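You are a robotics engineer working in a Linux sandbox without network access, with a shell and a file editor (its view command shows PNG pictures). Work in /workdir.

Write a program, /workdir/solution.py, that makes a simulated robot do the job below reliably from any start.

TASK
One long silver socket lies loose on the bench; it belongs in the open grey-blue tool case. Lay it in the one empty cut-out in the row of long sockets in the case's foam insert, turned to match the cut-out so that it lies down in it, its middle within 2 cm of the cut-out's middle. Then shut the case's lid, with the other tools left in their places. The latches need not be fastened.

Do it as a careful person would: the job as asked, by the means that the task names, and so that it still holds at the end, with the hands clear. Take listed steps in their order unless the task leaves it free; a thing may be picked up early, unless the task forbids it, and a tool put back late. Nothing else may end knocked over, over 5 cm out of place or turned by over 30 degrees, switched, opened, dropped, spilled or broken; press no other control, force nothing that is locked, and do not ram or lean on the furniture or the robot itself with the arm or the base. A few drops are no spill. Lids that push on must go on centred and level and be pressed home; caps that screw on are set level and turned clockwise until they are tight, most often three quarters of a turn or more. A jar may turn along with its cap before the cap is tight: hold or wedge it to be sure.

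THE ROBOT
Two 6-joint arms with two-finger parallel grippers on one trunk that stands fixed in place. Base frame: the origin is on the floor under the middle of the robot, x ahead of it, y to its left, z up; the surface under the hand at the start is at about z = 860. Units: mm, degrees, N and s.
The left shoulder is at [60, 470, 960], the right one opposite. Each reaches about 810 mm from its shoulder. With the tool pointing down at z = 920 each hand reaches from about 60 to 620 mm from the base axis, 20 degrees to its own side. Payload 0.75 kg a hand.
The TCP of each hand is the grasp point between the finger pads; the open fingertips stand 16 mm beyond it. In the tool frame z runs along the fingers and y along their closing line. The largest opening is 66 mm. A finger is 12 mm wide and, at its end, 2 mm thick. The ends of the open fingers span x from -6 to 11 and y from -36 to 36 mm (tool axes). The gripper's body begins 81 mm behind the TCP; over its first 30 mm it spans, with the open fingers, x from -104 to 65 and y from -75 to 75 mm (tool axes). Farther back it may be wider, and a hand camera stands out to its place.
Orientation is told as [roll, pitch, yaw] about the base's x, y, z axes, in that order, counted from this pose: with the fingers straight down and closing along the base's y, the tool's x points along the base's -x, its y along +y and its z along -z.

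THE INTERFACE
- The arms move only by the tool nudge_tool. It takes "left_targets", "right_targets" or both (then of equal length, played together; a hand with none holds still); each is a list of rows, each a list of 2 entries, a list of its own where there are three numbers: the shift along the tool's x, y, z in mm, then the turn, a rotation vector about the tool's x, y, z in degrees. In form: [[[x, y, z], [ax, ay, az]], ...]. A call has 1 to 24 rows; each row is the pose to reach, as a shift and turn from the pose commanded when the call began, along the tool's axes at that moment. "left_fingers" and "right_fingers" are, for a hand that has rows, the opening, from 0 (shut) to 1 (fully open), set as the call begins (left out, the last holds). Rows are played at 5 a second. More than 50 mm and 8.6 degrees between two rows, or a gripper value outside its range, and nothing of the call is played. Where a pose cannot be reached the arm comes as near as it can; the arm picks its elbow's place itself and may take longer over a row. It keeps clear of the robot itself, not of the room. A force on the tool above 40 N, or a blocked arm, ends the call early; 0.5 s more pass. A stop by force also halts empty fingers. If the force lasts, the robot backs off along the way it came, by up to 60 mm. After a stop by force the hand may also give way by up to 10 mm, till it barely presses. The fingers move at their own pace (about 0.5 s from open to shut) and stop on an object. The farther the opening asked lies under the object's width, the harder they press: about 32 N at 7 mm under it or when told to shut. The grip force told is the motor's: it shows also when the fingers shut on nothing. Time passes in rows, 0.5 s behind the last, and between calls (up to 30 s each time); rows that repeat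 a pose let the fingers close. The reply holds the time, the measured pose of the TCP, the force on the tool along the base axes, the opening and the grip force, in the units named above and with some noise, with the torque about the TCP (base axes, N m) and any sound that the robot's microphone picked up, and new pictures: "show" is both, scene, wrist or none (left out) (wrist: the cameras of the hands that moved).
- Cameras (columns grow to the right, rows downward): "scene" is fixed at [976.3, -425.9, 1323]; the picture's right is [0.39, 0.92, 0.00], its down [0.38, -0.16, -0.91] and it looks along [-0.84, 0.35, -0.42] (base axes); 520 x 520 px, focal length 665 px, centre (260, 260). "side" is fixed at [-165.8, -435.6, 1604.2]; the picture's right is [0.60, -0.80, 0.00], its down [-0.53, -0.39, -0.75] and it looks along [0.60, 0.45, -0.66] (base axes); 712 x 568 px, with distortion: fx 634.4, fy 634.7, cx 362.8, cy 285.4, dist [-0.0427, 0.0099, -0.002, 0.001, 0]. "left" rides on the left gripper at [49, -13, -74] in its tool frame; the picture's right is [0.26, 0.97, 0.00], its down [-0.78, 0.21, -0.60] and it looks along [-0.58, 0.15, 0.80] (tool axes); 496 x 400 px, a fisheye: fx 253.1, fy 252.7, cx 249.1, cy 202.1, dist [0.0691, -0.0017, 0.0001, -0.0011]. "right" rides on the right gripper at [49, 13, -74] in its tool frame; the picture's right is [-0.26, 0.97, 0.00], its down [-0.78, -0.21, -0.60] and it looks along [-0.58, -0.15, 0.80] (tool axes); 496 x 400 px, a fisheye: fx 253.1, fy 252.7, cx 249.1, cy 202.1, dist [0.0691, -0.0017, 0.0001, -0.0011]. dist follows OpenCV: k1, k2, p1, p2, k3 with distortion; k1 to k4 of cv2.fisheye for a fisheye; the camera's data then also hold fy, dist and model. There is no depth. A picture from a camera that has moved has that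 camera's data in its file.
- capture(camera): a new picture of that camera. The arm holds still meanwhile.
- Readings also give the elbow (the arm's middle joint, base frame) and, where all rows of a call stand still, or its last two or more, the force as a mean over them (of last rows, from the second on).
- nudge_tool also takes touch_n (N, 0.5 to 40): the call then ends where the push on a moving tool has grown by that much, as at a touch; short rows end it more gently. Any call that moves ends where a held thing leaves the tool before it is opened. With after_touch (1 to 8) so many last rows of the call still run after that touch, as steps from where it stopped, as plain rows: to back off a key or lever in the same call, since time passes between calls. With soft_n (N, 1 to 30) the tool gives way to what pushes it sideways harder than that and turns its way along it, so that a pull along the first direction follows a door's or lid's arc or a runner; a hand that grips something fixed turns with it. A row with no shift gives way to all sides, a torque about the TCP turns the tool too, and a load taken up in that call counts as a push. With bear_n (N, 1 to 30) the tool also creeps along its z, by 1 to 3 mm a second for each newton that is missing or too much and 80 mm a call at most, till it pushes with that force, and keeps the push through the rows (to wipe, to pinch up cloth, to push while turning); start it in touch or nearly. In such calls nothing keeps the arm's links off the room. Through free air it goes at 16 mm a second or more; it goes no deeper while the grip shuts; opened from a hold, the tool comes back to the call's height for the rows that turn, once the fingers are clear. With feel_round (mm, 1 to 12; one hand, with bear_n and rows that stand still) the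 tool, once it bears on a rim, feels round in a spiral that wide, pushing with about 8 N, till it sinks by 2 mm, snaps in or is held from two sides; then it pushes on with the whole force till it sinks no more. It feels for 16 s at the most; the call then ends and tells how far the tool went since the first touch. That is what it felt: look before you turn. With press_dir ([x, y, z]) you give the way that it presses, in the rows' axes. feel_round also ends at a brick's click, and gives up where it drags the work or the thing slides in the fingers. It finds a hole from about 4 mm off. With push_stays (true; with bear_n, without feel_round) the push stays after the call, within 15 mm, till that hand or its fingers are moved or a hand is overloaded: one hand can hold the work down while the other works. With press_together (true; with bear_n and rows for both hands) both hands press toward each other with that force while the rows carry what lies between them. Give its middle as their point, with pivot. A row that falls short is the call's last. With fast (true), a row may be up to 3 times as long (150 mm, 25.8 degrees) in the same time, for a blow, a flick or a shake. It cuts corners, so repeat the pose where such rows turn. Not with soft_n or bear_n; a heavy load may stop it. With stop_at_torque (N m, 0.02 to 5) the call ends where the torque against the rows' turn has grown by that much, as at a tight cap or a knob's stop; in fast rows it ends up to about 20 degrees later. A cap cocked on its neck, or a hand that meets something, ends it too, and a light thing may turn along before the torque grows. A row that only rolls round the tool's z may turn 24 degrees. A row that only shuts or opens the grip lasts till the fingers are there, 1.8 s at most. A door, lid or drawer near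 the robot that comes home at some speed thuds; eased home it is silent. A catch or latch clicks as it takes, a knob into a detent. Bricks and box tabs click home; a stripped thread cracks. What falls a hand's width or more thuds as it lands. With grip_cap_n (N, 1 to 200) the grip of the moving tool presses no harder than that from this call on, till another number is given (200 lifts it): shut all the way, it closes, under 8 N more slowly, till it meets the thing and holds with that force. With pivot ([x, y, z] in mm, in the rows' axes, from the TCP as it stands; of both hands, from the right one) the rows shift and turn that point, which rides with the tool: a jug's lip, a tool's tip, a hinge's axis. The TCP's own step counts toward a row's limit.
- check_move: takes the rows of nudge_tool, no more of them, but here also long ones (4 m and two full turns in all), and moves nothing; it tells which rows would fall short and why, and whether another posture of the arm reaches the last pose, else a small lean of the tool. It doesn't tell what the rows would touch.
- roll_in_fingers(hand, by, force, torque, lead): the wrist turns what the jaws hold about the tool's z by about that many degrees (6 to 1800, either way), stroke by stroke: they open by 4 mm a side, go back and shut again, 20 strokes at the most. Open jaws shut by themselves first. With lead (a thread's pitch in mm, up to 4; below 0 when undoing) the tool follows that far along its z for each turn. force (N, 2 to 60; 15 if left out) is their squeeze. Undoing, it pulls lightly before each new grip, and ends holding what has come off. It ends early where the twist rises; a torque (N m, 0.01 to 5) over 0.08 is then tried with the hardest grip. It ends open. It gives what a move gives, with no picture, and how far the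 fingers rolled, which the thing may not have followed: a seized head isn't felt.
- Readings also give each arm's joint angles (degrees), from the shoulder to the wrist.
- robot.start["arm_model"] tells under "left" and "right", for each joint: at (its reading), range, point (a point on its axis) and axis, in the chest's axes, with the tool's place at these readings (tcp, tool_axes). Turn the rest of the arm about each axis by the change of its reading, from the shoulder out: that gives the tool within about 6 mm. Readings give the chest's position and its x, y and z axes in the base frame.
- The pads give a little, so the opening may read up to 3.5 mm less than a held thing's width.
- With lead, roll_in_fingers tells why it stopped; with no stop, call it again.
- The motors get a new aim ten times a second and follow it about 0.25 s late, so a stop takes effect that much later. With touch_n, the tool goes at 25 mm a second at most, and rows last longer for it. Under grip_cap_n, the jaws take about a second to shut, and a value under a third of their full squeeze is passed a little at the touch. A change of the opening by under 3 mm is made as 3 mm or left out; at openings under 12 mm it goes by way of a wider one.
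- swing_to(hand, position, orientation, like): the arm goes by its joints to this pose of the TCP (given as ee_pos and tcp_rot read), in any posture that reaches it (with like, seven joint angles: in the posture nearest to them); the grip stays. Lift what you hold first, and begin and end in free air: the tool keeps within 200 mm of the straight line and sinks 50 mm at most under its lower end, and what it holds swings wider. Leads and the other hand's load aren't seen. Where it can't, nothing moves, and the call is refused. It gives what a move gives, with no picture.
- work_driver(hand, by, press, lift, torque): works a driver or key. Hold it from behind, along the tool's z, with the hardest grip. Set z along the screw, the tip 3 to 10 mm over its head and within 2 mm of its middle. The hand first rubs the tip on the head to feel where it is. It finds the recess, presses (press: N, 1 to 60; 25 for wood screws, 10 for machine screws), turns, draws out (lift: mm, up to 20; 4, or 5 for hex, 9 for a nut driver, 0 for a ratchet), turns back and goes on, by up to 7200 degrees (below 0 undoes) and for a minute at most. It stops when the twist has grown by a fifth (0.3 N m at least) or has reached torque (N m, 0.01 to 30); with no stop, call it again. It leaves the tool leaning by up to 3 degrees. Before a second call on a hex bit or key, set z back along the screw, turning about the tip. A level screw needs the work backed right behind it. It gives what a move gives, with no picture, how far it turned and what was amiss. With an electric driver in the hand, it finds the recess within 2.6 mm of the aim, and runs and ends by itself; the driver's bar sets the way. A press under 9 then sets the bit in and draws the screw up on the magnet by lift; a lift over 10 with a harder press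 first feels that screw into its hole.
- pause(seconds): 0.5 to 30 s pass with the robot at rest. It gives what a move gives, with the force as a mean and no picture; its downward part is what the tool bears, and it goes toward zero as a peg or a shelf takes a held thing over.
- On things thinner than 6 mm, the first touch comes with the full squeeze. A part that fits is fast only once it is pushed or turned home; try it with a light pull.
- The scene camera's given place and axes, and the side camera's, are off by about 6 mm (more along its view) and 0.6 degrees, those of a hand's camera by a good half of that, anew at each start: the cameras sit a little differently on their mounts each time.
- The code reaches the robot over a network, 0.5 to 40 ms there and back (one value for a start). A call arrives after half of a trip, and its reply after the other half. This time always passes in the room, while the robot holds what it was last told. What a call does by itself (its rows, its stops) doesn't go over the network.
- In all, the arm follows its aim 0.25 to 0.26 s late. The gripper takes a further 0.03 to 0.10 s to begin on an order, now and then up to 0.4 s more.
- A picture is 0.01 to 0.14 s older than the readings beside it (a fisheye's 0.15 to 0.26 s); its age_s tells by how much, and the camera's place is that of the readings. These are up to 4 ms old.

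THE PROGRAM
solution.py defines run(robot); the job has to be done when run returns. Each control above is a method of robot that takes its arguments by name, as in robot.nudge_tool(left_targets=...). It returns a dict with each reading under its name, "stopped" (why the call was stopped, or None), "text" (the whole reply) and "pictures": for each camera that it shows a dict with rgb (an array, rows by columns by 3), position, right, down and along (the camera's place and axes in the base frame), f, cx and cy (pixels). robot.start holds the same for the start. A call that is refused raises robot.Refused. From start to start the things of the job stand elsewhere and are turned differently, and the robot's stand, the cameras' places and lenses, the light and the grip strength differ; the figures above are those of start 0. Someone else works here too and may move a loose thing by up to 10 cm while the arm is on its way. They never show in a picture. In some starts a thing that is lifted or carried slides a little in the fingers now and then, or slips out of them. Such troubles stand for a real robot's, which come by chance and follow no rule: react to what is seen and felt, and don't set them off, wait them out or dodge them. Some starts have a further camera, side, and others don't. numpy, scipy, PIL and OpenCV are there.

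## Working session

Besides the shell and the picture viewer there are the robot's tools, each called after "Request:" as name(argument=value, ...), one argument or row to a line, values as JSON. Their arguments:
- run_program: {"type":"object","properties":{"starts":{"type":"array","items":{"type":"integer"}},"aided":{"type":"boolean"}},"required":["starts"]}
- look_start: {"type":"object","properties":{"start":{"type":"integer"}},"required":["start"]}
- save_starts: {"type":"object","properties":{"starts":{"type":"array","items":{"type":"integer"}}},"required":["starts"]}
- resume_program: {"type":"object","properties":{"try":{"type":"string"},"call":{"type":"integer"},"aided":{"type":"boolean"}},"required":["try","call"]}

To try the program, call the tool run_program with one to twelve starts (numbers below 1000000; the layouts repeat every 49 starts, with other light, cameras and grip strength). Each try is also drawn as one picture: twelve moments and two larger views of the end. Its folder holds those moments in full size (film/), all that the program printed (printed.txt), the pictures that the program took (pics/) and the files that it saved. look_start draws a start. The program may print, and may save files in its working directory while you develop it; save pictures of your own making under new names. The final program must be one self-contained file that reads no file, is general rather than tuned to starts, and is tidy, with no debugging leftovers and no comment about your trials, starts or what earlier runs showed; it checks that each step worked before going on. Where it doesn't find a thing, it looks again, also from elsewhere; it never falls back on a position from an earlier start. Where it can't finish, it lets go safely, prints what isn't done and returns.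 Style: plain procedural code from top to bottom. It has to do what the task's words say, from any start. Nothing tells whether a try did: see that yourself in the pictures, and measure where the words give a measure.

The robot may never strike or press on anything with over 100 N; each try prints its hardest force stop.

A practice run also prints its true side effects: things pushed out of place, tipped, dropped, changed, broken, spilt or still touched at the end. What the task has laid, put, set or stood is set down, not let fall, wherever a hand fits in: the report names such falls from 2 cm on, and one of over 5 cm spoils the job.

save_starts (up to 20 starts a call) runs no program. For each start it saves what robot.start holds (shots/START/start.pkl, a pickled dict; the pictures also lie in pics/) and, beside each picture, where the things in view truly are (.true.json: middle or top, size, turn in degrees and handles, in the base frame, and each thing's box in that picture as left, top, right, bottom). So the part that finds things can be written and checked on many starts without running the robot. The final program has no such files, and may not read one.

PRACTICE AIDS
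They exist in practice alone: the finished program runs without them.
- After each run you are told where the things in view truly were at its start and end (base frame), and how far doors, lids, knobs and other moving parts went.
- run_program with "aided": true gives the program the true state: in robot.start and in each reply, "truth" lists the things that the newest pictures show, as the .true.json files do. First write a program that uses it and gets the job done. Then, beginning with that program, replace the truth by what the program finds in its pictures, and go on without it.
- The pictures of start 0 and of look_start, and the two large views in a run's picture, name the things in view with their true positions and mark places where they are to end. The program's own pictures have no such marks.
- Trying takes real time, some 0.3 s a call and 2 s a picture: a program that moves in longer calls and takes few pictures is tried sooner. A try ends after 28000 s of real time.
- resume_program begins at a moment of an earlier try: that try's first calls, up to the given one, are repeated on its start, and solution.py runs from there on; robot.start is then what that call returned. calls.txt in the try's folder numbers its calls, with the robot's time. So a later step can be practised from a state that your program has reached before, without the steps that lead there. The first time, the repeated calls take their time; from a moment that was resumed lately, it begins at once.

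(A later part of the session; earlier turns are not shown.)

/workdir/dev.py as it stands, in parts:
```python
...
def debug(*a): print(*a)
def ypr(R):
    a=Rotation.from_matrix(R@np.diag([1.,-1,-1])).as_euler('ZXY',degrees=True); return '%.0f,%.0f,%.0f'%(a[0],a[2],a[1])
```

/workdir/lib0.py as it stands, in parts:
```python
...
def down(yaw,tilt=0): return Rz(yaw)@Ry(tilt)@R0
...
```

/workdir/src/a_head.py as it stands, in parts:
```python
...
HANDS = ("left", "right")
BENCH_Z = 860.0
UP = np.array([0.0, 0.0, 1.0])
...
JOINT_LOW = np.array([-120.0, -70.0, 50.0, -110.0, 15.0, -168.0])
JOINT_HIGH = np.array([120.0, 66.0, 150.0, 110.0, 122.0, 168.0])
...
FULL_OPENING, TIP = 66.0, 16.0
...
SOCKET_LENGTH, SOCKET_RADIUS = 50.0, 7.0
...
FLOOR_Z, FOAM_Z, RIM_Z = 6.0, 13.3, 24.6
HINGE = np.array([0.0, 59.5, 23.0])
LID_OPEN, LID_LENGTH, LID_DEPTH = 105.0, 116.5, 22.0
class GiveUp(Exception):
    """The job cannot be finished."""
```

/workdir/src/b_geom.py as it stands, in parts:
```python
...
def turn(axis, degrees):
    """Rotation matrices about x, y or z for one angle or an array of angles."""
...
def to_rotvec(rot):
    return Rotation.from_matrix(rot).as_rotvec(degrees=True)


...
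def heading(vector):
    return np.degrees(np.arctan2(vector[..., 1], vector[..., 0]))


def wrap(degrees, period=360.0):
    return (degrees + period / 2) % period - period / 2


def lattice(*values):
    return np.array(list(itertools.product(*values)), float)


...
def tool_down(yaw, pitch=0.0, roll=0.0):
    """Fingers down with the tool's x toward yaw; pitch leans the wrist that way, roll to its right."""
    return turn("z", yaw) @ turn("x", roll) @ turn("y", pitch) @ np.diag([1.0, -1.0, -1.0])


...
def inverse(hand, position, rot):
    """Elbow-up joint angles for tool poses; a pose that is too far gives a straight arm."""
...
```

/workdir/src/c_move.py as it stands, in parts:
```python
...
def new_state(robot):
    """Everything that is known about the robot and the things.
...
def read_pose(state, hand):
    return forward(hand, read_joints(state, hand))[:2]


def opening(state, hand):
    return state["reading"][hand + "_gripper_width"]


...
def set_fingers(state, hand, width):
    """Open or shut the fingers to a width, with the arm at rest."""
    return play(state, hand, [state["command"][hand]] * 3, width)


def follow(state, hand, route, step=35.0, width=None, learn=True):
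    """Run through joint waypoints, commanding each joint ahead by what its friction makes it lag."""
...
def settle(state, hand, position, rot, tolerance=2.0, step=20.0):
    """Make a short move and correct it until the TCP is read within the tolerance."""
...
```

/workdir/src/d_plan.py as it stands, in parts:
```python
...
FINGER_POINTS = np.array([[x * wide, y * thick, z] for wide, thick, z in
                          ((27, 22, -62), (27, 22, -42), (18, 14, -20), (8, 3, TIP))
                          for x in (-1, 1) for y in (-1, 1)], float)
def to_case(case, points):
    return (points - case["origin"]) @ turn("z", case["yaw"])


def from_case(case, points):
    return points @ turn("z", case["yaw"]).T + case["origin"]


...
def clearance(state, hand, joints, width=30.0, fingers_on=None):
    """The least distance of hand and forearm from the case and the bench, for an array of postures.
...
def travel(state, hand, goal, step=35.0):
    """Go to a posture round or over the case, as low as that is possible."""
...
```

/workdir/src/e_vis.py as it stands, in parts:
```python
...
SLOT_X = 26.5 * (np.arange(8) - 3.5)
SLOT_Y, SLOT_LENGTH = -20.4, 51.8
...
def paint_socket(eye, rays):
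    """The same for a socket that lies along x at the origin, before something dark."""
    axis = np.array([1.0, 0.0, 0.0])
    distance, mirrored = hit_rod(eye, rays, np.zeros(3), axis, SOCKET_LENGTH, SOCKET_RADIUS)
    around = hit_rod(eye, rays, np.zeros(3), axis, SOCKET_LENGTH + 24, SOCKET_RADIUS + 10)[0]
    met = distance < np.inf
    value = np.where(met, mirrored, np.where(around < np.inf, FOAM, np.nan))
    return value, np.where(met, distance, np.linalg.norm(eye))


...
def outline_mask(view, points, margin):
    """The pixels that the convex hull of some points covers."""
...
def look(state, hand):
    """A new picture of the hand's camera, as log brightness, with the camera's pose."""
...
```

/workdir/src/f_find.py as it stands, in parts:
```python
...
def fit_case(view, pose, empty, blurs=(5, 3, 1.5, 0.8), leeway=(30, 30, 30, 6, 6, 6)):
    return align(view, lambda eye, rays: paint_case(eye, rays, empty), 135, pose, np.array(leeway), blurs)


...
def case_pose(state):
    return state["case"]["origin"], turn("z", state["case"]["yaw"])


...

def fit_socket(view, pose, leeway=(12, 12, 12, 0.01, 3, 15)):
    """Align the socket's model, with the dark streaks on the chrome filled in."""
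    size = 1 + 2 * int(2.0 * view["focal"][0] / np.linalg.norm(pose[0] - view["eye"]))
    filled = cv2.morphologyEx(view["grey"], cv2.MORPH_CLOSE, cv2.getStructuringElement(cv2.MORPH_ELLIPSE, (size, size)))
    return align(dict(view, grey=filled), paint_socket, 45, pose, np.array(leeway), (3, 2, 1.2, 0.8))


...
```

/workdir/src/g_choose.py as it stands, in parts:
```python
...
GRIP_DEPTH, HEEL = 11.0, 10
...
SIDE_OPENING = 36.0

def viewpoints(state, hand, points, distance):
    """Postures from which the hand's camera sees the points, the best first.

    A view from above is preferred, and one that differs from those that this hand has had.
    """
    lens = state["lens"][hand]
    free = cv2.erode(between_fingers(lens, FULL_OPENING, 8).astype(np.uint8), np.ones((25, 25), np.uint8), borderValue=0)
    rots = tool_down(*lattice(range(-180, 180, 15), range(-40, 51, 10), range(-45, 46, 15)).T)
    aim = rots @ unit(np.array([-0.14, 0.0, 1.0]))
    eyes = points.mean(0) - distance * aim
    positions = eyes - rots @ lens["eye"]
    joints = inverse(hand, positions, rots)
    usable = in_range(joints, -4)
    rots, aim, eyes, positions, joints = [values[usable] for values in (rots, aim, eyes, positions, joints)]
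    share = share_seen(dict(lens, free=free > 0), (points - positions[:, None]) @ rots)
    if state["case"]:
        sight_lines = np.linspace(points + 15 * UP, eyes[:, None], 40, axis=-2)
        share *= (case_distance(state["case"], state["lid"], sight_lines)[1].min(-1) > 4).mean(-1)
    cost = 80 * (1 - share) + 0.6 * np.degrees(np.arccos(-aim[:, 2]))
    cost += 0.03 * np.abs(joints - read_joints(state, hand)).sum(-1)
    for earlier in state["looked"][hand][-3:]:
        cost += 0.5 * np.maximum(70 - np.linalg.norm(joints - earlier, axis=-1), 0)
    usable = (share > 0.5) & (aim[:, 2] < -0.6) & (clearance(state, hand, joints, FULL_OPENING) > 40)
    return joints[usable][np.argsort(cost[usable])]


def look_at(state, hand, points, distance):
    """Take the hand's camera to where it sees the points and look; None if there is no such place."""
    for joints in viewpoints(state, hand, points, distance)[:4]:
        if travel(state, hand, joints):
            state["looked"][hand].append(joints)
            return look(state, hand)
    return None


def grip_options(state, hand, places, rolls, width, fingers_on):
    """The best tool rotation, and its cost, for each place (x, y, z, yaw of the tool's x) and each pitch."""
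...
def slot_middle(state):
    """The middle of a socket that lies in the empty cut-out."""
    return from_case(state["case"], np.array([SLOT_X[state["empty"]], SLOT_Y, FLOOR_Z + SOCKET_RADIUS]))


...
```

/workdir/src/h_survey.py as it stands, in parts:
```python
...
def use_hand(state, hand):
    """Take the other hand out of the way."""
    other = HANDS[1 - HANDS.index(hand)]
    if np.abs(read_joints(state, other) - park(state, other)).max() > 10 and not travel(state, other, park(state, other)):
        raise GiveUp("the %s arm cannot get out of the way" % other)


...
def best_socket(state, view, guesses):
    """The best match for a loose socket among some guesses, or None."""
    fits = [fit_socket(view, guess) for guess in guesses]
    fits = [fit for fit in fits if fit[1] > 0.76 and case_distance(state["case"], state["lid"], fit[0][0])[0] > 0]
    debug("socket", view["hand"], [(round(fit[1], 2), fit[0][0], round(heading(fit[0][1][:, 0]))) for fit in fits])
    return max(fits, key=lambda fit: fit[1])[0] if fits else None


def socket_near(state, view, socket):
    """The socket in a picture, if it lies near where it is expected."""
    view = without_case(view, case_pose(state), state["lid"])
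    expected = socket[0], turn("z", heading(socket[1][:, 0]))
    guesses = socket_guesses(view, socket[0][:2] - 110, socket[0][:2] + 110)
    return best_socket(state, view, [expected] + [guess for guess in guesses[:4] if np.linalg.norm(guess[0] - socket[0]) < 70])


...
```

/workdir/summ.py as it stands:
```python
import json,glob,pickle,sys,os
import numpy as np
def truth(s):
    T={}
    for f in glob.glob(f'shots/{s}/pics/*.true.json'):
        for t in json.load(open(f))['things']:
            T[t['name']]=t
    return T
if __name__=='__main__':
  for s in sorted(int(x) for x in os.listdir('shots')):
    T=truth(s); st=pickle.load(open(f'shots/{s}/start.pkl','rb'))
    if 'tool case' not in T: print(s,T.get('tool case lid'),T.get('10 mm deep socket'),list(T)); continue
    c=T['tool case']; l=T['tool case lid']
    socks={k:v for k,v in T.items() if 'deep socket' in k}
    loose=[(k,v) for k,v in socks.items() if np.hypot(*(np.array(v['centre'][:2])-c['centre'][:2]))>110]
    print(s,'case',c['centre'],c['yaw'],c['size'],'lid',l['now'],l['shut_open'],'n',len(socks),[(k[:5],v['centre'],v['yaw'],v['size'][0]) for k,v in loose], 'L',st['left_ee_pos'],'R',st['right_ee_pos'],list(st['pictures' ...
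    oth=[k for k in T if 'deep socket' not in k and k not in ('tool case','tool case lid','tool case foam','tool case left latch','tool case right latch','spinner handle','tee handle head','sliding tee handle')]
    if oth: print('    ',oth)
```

```bash
cd /workdir && python - <<'E'
s=open('src/e_vis.py').read()
s=s.replace("np.where(met, mirrored, ","np.where(met, np.maximum(mirrored, 0.15), ")
open('src/e_vis.py','w').write(s)
s=open('src/f_find.py').read()
s=s.replace("leeway=(12, 12, 12, 0.01, 3, 15)","leeway=(12, 12, 0.01, 0.01, 0.01, 15)")
open('src/f_find.py','w').write(s)
s=open('src/g_choose.py').read()
s=s.replace("def viewpoints(state, hand, points, distance):","def viewpoints(state, hand, points, distance, sides=(UP,)):")
s=s.replace("A view from above is preferred, and one that differs from those that this hand has had.","A view from one of the given sides is preferred, and one that differs from those that this hand has had.")
s=s.replace("0.6 * np.degrees(np.arccos(-aim[:, 2]))","0.6 * len(sides) * np.degrees(np.arccos((-aim @ np.transpose(sides)).max(-1)))")
s=s.replace("def look_at(state, hand, points, distance):","def look_at(state, hand, points, distance, sides=(UP,)):").replace("viewpoints(state, hand, points, distance)[:4]","viewpoints(state, hand, points, distance, sides)[:4]")
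open('src/g_choose.py','w').write(s)
s=open('src/h_survey.py').read()
s=s.replace("fit[1] > 0.76","fit[1] > 0.72")
open('src/h_survey.py','w').write(s)
E
cat > src/i_work.py <<'E'
# ---------------------------------------------------------------- moving the socket

def feel_down(state, hand, direction, depth):
    """Move along a downward direction in small steps until the TCP no longer sinks; True at such a touch."""
    start, rot = read_pose(state, hand)
    sunk = 0.0
    for aim in np.arange(3.5, depth + 7, 3.5):
        follow(state, hand, [inverse(hand, start - aim * direction / direction[2], rot)], learn=False)
        before, sunk = sunk, start[2] - read_pose(state, hand)[0][2]
        if aim - sunk > 4 and sunk - before < 1.2:
            debug("touch", round(sunk, 1), "of", aim, state["reading"][hand + "_ft_force"])
            return True
    return False


def back_off(state, hand, distance):
    position, rot = read_pose(state, hand)
    return follow(state, hand, [inverse(hand, position - distance * rot[:, 2], rot)], 15.0)


def holds(state, hand, endwise=False):
    width = SOCKET_LENGTH if endwise else 2 * SOCKET_RADIUS
    return width - 5 < opening(state, hand) < width + 4


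def pick_up(state, plan, socket):
    """Grip the socket and lift it. Gives where it was last seen, and its pose in the tool if it is held."""
    hand, rot = plan["hand"], plan["take"]
    width = FULL_OPENING if plan["endwise"] else SIDE_OPENING
    use_hand(state, hand)
    set_fingers(state, hand, width)
    if not travel(state, hand, inverse(hand, socket[0] - (GRIP_DEPTH + 55) * rot[:, 2], rot)):
        return socket, None
    for back in (25, 10 if state["sightings"][hand] > 1 else 20):
        seen = socket_near(state, look(state, hand), socket)
        if not seen:
            return None, None
        twist = wrap(heading(seen[1][:, 0]) - heading(socket[1][:, 0]), 180)
        if np.linalg.norm(seen[0] - socket[0]) > 30 or abs(twist) > 15:
            return seen, None
        socket, rot = seen, turn("z", twist) @ rot
        if not settle(state, hand, socket[0] - (GRIP_DEPTH + back) * rot[:, 2], rot, 1.5):
            return socket, None
    if feel_down(state, hand, rot[:, 2], 2 * back + 5):
        settle(state, hand, read_pose(state, hand)[0] + 1.5 * UP, rot, 1.0)
        set_fingers(state, hand, 0)
    position, rot = read_pose(state, hand)
    debug("gripped", opening(state, hand), (socket[0] - position) @ rot)
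    if not holds(state, hand, plan["endwise"]):
        set_fingers(state, hand, width)
    back_off(state, hand, 35)
    if not holds(state, hand, plan["endwise"]):
        return None, None
    along = rot[:, 0] if not plan["endwise"] else rot[:, 1]
    return socket, ((socket[0] - position) @ rot * [1, 0, 1], rot.T @ turn("z", heading(along)))


def set_down(state, plan, held):
    """Put the socket on the bench at the plan's spot. Gives where it should lie, or None if it was lost."""
    hand, rot = plan["hand"], plan["leave"]
    goal = plan["spot"] - rot @ held[0]
    arrived = (travel(state, hand, inverse(hand, goal - 45 * rot[:, 2], rot))
               and follow(state, hand, [inverse(hand, goal - 20 * rot[:, 2], rot)], 15.0)
               and holds(state, hand, plan["endwise"]) and feel_down(state, hand, rot[:, 2], 45))
    if not arrived:
        return None
    position, rot = read_pose(state, hand)
    follow(state, hand, [inverse(hand, position + 0.5 * UP, rot)], learn=False)
    set_fingers(state, hand, FULL_OPENING if plan["endwise"] else 30)
    back_off(state, hand, 55)
    middle = position + rot @ held[0]
    return np.array([*middle[:2], BENCH_Z + SOCKET_RADIUS]), turn("z", heading(rot @ held[1][:, 0]))


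def held_and_case(state, hand, held):
    """From one picture: the socket's pose in the tool, and the pose of the case (None if it is not there)."""
    view = look(state, hand)
    position, rot = read_pose(state, hand)
    guesses = [(position + rot @ (held[0] + slide * held[1][:, 0]), rot @ held[1]) for slide in (0, -7, 7)]
    socket, score = max((fit_socket(view, guess, (6, 1, 0.01, 0.01, 2, 1)) for guess in guesses), key=lambda fit: fit[1])
    seen = (socket[0] - position) @ rot, rot.T @ socket[1]
    debug("held", round(score, 2), seen[0], to_rotvec(held[1].T @ seen[1]))
    if score > 0.4:
        held = seen
    corners = (lattice([-28, 28], [-8, 8], [-8, 8]) @ held[1].T + held[0]) @ rot.T + position
    view["free"] &= ~outline_mask(view, corners, 2)
    pose, score = fit_case(view, case_pose(state), state["empty"], (4, 2, 1, 0.6), (5, 5, 3, 0.5, 0.5, 1))
    debug("case", round(score, 2), to_case(state["case"], pose[0]), to_rotvec(case_pose(state)[1].T @ pose[1]))
    return held, pose if score > 0.45 else None


def lay_in(state, plan, held):
    """Dip the socket's near end into the cut-out, slide it up to the end wall and let the socket down."""
    hand, rot = plan["hand"], plan["leave"]
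    if not travel(state, hand, inverse(hand, slot_middle(state) - (GRIP_DEPTH + 45) * rot[:, 2], rot)):
        return False
    for height in (22, 15, 15):
        if not holds(state, hand):
            return False
        held, case = held_and_case(state, hand, held)
        if not case:
            return False
        axis = rot @ held[1][:, 0]
        toward = case[1][:, 1] * np.sign(case[1][:, 1] @ axis)
        rot = turn("z", heading(toward) - heading(axis)) @ rot
        slot = case[0] + case[1] @ [SLOT_X[state["empty"]], SLOT_Y, FLOOR_Z + SOCKET_RADIUS]
        goal = slot - 4 * toward + height * UP - rot @ held[0]
        debug("dip", round(np.degrees(np.arcsin(-axis[2])), 1), "move", (goal - read_pose(state, hand)[0]) @ case[1])
        settle(state, hand, goal, rot, 0.8 if height < 20 else 2.0)
    if not (feel_down(state, hand, -UP, 16) and holds(state, hand)):
        return False
    position = read_pose(state, hand)[0]
    debug("down", (position - goal) @ case[1]); look(state, hand)
    follow(state, hand, [inverse(hand, np.r_[(goal + 8.5 * toward)[:2], position[2]], rot)], 3.0, learn=False)
    debug("slid", (read_pose(state, hand)[0] - goal) @ case[1], state["reading"][hand + "_ft_force"]); look(state, hand)
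    set_fingers(state, hand, 22)
    look(state, hand)
    back_off(state, hand, 50)
    return True


E
cat > src/j_lid.py <<'E'
# ---------------------------------------------------------------- shutting the lid

def straddle(angle, lean):
    """Where (y, z in the case frame) the open fingertips' middle goes to have the lid between them at an angle.

    The outer fingertip stays a little inside the arc of the lid's edge.
    """
    middles = lattice(np.arange(-110, 60, 2), np.arange(20, 110, 2))
    half = FULL_OPENING / 2 * np.array([np.cos(np.radians(lean)), np.sin(np.radians(lean))])
    tips = middles[:, None] + [-half, half]
    miss = 1.7 * (np.degrees(np.arctan2(tips[..., 1], -tips[..., 0])).mean(1) - angle)
    return HINGE[1:] + middles[np.argmin(np.hypot(miss, np.linalg.norm(tips, axis=-1).max(1) - (LID_LENGTH - 19)))]


def lid_route(first_lean, last_lean):
    """Fingertip places and leans toward the front that take the lid from open to shut and then let it go."""
    angles = np.linspace(LID_OPEN + 2, 29, 12)
    leans = np.interp(angles, [55, LID_OPEN], [last_lean, first_lean])
    route = [(*straddle(angle, lean), lean) for angle, lean in zip(angles, leans)]
    half = FULL_OPENING / 2 * np.array([np.cos(np.radians(last_lean)), np.sin(np.radians(last_lean))])
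    route += [(*(half + front_tip), last_lean) for front_tip in ([-47, RIM_Z + 11], [-56, RIM_Z + 8], [-68, RIM_Z + 8])]
    return np.array(route)


def plan_lid(state):
    """The hand and the joint waypoints for shutting the lid; the first lies clear of it."""
    plans = []
    for first_lean, last_lean in lattice([0, 15, 30, 45], [30, 45]):
        y, z, lean = lid_route(first_lean, last_lean).T
        for hand, side, pitch in itertools.product(HANDS, (0, 180), range(-20, 21, 10)):
            rots = case_pose(state)[1] @ turn("x", lean) @ tool_down(side, pitch)
            positions = from_case(state["case"], np.c_[0 * y, y, z]) - TIP * rots[..., 2]
            positions += 15 * np.sin(np.radians(pitch)) * -turn("z", state["case"]["yaw"] + side)[:, 0]
            joints = inverse(hand, np.r_[[positions[0] - 55 * rots[0, :, 2]], positions], np.r_[rots[:1], rots])
            margin = np.minimum(joints - JOINT_LOW, JOINT_HIGH - joints).min()
            if margin > 0 and np.abs(np.diff(joints, axis=0)).max() < 30:
                cost = 2 * max(15 - margin, 0) + 0.4 * abs(pitch) + 0.1 * abs(first_lean - 15) + 0.1 * last_lean
                plans.append((cost + max(25 - clearance(state, hand, joints[0], FULL_OPENING), 0), hand, joints))
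                debug_plan = first_lean, last_lean, side, pitch, round(margin)
                plans[-1] += (debug_plan,)
    if not plans:
        raise GiveUp("the lid is out of reach")
    return min(plans, key=lambda plan: plan[0])[1:]


def shut_lid(state):
    """Tip the lid over with the back finger, ease it down on the front finger, and press it home."""
    hand, joints, info = plan_lid(state)
    debug("lid", hand, info)
    use_hand(state, hand)
    set_fingers(state, hand, FULL_OPENING)
    if not (travel(state, hand, joints[0]) and follow(state, hand, joints[1:2], 15.0)):
        return False
    look(state, hand)
    follow(state, hand, joints[2:], 5.0, learn=False)
    look(state, hand)
    state["lid"] = 0.0
    position, rot = read_pose(state, hand)
    follow(state, hand, [inverse(hand, position + 40 * UP, rot)], 15.0)
    set_fingers(state, hand, 8)
    top = from_case(state["case"], np.array([0, -32, HINGE[2] + LID_DEPTH]))
    cost, rots = grip_options(state, hand, [*top, heading(rot[:, 0])], (-20, -10, 0, 10, 20), 8, "foam")
    rot = rots[0, np.argmin(cost)]
    debug(ypr(rot))
    travel(state, hand, inverse(hand, top - TIP * rot[:, 2] + 35 * UP, rot))
    settle(state, hand, top - TIP * rot[:, 2] + 12 * UP, rot)
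    touched = feel_down(state, hand, -UP, 22)
    position, rot = read_pose(state, hand)
    gap = (position + FINGER_POINTS @ rot.T)[:, 2].min() - top[2]
    debug("lid gap", gap)
    back_off(state, hand, 60)
    return touched and gap < 5


E
cat > t14.py <<'E'
from dev import *
from summ import truth
class R: start=None
print(lid_route(15,30).T)
o=''
for s in range(35):
    T=truth(s); T=T if isinstance(T,dict) else {x['name']:x for x in T}
    c=T.get('tool case',{'centre':[332,-163],'yaw':-101})
    st=new_state(R); st['case']={'origin':np.array([*c['centre'][:2],860.]),'yaw':c['yaw']}; st['empty']=3
    try: h,j,i=plan_lid(st); o+=f"{s}{h[0]} {[int(x) for x in i]} c{clearance(st,h,j[0],66):.0f}; "
    except GiveUp: o+=f'{s} NONE; '
print(o)
E
python t14.py
```

```text
[[ 87.5  77.5  67.5  57.5  45.5  33.5  21.5  11.5   3.5  -2.5  -6.5  -8.5 -18.4 -27.4 -39.4]
 [ 91.   97.  101.  105.  107.  107.  105.   99.   87.   77.   65.   53.   52.1  49.1  49.1]
 [ 15.   16.5  18.7  20.8  22.9  25.   27.2  29.3  30.   30.   30.   30.   30.   30.   30. ]]
0r [45, 30, 180, 0, 16] c20; 1r [45, 30, 180, -10, 13] c18; 2r [45, 30, 0, 0, 27] c20; 3r [45, 30, 0, 0, 17] c20; 4r [45, 30, 0, 0, 13] c20; 5r [45, 30, 0, 20, 16] c15; 6r [45, 30, 0, 10, 14] c18; 7r [45, 30, 0, 10, 16] c18; 8r [45, 30, 180, -20, 19] c15; 9r [45, 30, 180, 0, 18] c20; 10r [45, 30, 180, -10, 6] c18; 11r [45, 30, 180, 0, 23] c20; 12r [45, 30, 0, -10, 19] c18; 13r [45, 30, 0, 0, 32] c20; 14r [45, 30, 0, 0, 41] c20; 15r [45, 30, 0, 0, 34] c20; 16r [45, 30, 0, 20, 14] c15; 17r [45, 30, 0, 0, 29] c20; 18r [45, 30, 0, 0, 12] c20; 19r [45, 30, 0, 0, 30] c20; 20l [45, 30, 0, 0, 21] c20; 21r [45, 30, 0, 0, 36] c20; 22r [45, 30, 0, 0, 34] c20; 23r [45, 30, 0, -10, 22] c18; 24r [45, 30, 0, 0, 37] c20; 25r [45, 30, 180,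 0, 36] c20; 26r [45, 30, 0, -10, 15] c18; 27r [45, 30, 0, 20, 15] c15; 28r [45, 30, 0, 0, 15] c20; 29r [45, 30, 0, 0, 14] c20; 30r [45, 30, 0, 0, 29] c20; 31r [45, 30, 0, 0, 23] c20; 32r [45, 30, 0, 0, 34] c20; 33r [45, 30, 0, 0, 23] c20; 34r [45, 30, 0, 0, 29] c20; 
```

```bash
cd /workdir && ls && wc -l src/*.py && cat src/a_head.py src/b_geom.py src/c_move.py
```

```text
cal.py
cal.txt
camsum.py
dev.py
enum1.py
exp1.py
exp2.py
exp3.py
exp4.py
exp5.py
fit1.py
fits.pkl
last.sh
lib0.py
mont.py
old
pics
runs
shots
show.py
solution.py
src
start0
summ.py
t1.py
t10.py
t11.py
t12.py
t13.py
t14.py
t2.py
t3.py
t4.py
t5.py
t6.py
t7.py
t8.py
t9.py
tile.py
v
vis0.py
   36 src/a_head.py
   76 src/b_geom.py
  116 src/c_move.py
   92 src/d_plan.py
   13 src/dbg.py
  200 src/e_vis.py
  167 src/f_find.py
  105 src/g_choose.py
   77 src/h_survey.py
  121 src/i_work.py
   74 src/j_lid.py
 1077 total
"""Lay the loose long socket in its cut-out in the tool case, then shut the lid.

Lengths are in mm and angles in degrees. A pose is a pair (position, rotation matrix).
The case frame has its origin on the bench under the middle of the case, x along the
row of sockets, y toward the hinge and z up.
"""
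import itertools

import cv2
import numpy as np
from scipy.spatial.transform import Rotation

HANDS = ("left", "right")
BENCH_Z = 860.0
UP = np.array([0.0, 0.0, 1.0])

# The arms.
SHOULDER = {"left": np.array([60.0, 470.0, 960.0]), "right": np.array([60.0, -470.0, 960.0])}
UPPER_ARM, UPPER_ARM_BEND, FOREARM, WRIST_TO_TCP = 305.8, 11.2, 300.0, 199.7
JOINT_LOW = np.array([-120.0, -70.0, 50.0, -110.0, 15.0, -168.0])
JOINT_HIGH = np.array([120.0, 66.0, 150.0, 110.0, 122.0, 168.0])
READ_ZERO = np.diag([-1.0, 1.0, -1.0])
FULL_OPENING, TIP = 66.0, 16.0

# The socket and the case.
SOCKET_LENGTH, SOCKET_RADIUS = 50.0, 7.0
CASE_HALF = np.array([112.6, 54.2])
FLOOR_Z, FOAM_Z, RIM_Z = 6.0, 13.3, 24.6
HINGE = np.array([0.0, 59.5, 23.0])
LID_OPEN, LID_LENGTH, LID_DEPTH = 105.0, 116.5, 22.0


class GiveUp(Exception):
    """The job cannot be finished."""


# ---------------------------------------------------------------- geometry

def turn(axis, degrees):
    """Rotation matrices about x, y or z for one angle or an array of angles."""
    angle = np.radians(degrees)
    i, j = {"x": (1, 2), "y": (2, 0), "z": (0, 1)}[axis]
    rot = np.zeros(np.shape(angle) + (3, 3))
    rot[..., 3 - i - j, 3 - i - j] = 1.0
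    rot[..., i, i] = rot[..., j, j] = np.cos(angle)
    rot[..., j, i] = np.sin(angle)
    rot[..., i, j] = -np.sin(angle)
    return rot


def from_rotvec(degrees):
    return Rotation.from_rotvec(degrees, degrees=True).as_matrix()


def to_rotvec(rot):
    return Rotation.from_matrix(rot).as_rotvec(degrees=True)


def unit(vectors):
    return vectors / (np.linalg.norm(vectors, axis=-1, keepdims=True) + 1e-9)


def heading(vector):
    return np.degrees(np.arctan2(vector[..., 1], vector[..., 0]))


def wrap(degrees, period=360.0):
    return (degrees + period / 2) % period - period / 2


def lattice(*values):
    return np.array(list(itertools.product(*values)), float)


def box_distance(points, low, high):
    beyond = np.maximum(np.subtract(low, points), np.subtract(points, high))
    return np.linalg.norm(np.maximum(beyond, 0), axis=-1) + np.minimum(beyond.max(-1), 0)


def tool_down(yaw, pitch=0.0, roll=0.0):
    """Fingers down with the tool's x toward yaw; pitch leans the wrist that way, roll to its right."""
    return turn("z", yaw) @ turn("x", roll) @ turn("y", pitch) @ np.diag([1.0, -1.0, -1.0])


def forward(hand, joints):
    """TCP, tool rotation and elbow for joint angles."""
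    q = np.moveaxis(joints, -1, 0)
    waist = turn("z", q[0])
    elbow = SHOULDER[hand] + UPPER_ARM * (waist @ turn("y", q[1] + UPPER_ARM_BEND))[..., 2]
    forearm = waist @ turn("y", q[1] + q[2])
    rot = forearm @ turn("z", q[3]) @ turn("y", q[4]) @ turn("z", q[5])
    return elbow + FOREARM * forearm[..., 2] + WRIST_TO_TCP * rot[..., 2], rot, elbow


def inverse(hand, position, rot):
    """Elbow-up joint angles for tool poses; a pose that is too far gives a straight arm."""
    wrist = position - WRIST_TO_TCP * rot[..., 2] - SHOULDER[hand]
    cosine = ((wrist ** 2).sum(-1) - UPPER_ARM ** 2 - FOREARM ** 2) / (2 * UPPER_ARM * FOREARM)
    bend = np.arccos(np.clip(cosine, -1, 1))
    upper = np.degrees(np.arctan2(np.hypot(wrist[..., 0], wrist[..., 1]), wrist[..., 2])
                       - np.arctan2(FOREARM * np.sin(bend), UPPER_ARM + FOREARM * np.cos(bend)))
    bend, waist = np.degrees(bend), heading(wrist)
    rest = np.swapaxes(turn("z", waist) @ turn("y", upper + bend), -1, -2) @ rot
    return np.stack([waist, upper - UPPER_ARM_BEND, bend + UPPER_ARM_BEND, heading(rest[..., 2]),
                     np.degrees(np.arccos(np.clip(rest[..., 2, 2], -1, 1))),
                     np.degrees(np.arctan2(rest[..., 2, 1], -rest[..., 2, 0]))], -1)


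def in_range(joints, slack=0.0):
    return ((joints >= JOINT_LOW - slack) & (joints <= JOINT_HIGH + slack)).all(-1)


# ---------------------------------------------------------------- moving the arms

def new_state(robot):
    """Everything that is known about the robot and the things.

    belief holds, for each arm, the errors of its six joint readings and of its camera's place, and then
    the x, y and yaw of the case; doubt is the covariance. lag is how far friction leaves each joint
    above its command after a move down, and after a move up.
    """
    spread = [1.0, 1.0, 1.0, 2.5, 2.5, 2.5, 3.0, 3.0, 5.0] * 2 + [1000.0] * 3
    lag = [[0.2, 2.3, 0.7, 0.25, 0.3, 0.3], [-0.2, 0.2, 0.1, -0.25, -0.3, -0.3]]
    return {"robot": robot, "reading": robot.start, "belief": np.zeros(21), "doubt": np.diag(np.square(spread)),
            "command": {}, "lag": {hand: np.array(lag) for hand in HANDS}, "lens": {},
            "looked": {hand: [] for hand in HANDS}, "sightings": {hand: 0 for hand in HANDS},
            "case": None, "empty": None, "lid": LID_OPEN, "edge": None}


def arm_errors(belief, hand):
    first = 9 * HANDS.index(hand)
    return belief[first:first + 6], belief[first + 6:first + 9]


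def reported_pose(state, hand):
    reading = state["reading"]
    rot = Rotation.from_euler("xyz", reading[hand + "_tcp_rot"], degrees=True).as_matrix()
    return np.array(reading[hand + "_ee_pos"], float), rot @ READ_ZERO


def read_joints(state, hand):
    return inverse(hand, *reported_pose(state, hand)) + arm_errors(state["belief"], hand)[0]


def read_pose(state, hand):
    return forward(hand, read_joints(state, hand))[:2]


def opening(state, hand):
    return state["reading"][hand + "_gripper_width"]


def swing(state, hand, joints):
    """Go by the joints through free air; this also makes the commanded pose known."""
    joints = joints - arm_errors(state["belief"], hand)[0]
    position, rot, _ = forward(hand, joints)
    mirror = -1 if hand == "left" else 1
    like = [mirror * joints[0], joints[1], 0.0, joints[2], mirror * joints[3], joints[4], mirror * joints[5]]
    angles = Rotation.from_matrix(rot @ READ_ZERO).as_euler("xyz", degrees=True)
    state["reading"] = state["robot"].swing_to(hand=hand, position=position.tolist(),
                                               orientation=angles.tolist(), like=[float(q) for q in like])
    state["command"][hand] = joints


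def play(state, hand, commands, width=None):
    """Play commanded joint angles as rows. False if the robot ended the move early."""
    rows = [state["command"][hand]]
    for command in commands:
        (here, facing, _), (there, toward, _) = forward(hand, rows[-1]), forward(hand, command)
        count = 1 + int(max(np.linalg.norm(there - here) / 45, np.linalg.norm(to_rotvec(facing.T @ toward)) / 8))
        rows.extend(np.linspace(rows[-1], command, count + 1)[1:])
    for first in range(1, len(rows), 24):
        origin, axes, _ = forward(hand, rows[first - 1])
        chunk = np.array(rows[first:first + 24])
        positions, rots, _ = forward(hand, chunk)
        call = {hand + "_targets": np.stack([(positions - origin) @ axes, to_rotvec(axes.T @ rots)], 1).tolist()}
        if width is not None:
            call[hand + "_fingers"] = width / FULL_OPENING
        state["reading"] = state["robot"].nudge_tool(**call)
        state["command"][hand] = chunk[-1]
        if state["reading"]["stopped"]:
            swing(state, hand, read_joints(state, hand))
            return False
    return True


def set_fingers(state, hand, width):
    """Open or shut the fingers to a width, with the arm at rest."""
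    return play(state, hand, [state["command"][hand]] * 3, width)


def follow(state, hand, route, step=35.0, width=None, learn=True):
    """Run through joint waypoints, commanding each joint ahead by what its friction makes it lag."""
    lag, command = state["lag"][hand], state["command"][hand]
    error = arm_errors(state["belief"], hand)[0]
    before = read_joints(state, hand)
    commands = []
    for waypoint in route:
        samples = forward(hand, np.linspace(before, waypoint, 6))
        length = np.linalg.norm(np.diff(samples[0], axis=0), axis=1).sum()
        angle = 5 * np.linalg.norm(to_rotvec(samples[1][0].T @ samples[1][1]))
        change = waypoint - before
        for joints in np.linspace(before, waypoint, 2 + int(max(length / step, angle / 7)))[1:]:
            command = np.where(np.abs(change) > 0.06, joints - error - np.where(change > 0, lag[1], lag[0]), command)
            commands.append(command)
        before = waypoint
    done = play(state, hand, commands + [command], width)
    if done and learn:
        for joint in np.flatnonzero(np.abs(change) > 0.06):
            way = int(change[joint] > 0)
            miss = (read_joints(state, hand) - error - command - lag[way])[joint]
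            lag[way, joint] += 0.5 * np.clip(miss, -0.8, 0.8)
    return done


def settle(state, hand, position, rot, tolerance=2.0, step=20.0):
    """Make a short move and correct it until the TCP is read within the tolerance."""
    goal = inverse(hand, position, rot)
    if not in_range(goal, 6.0):
        return False
    for _ in range(6):
        if not follow(state, hand, [goal], step):
            return False
        if np.linalg.norm(read_pose(state, hand)[0] - position) < tolerance:
            break
    return True
```

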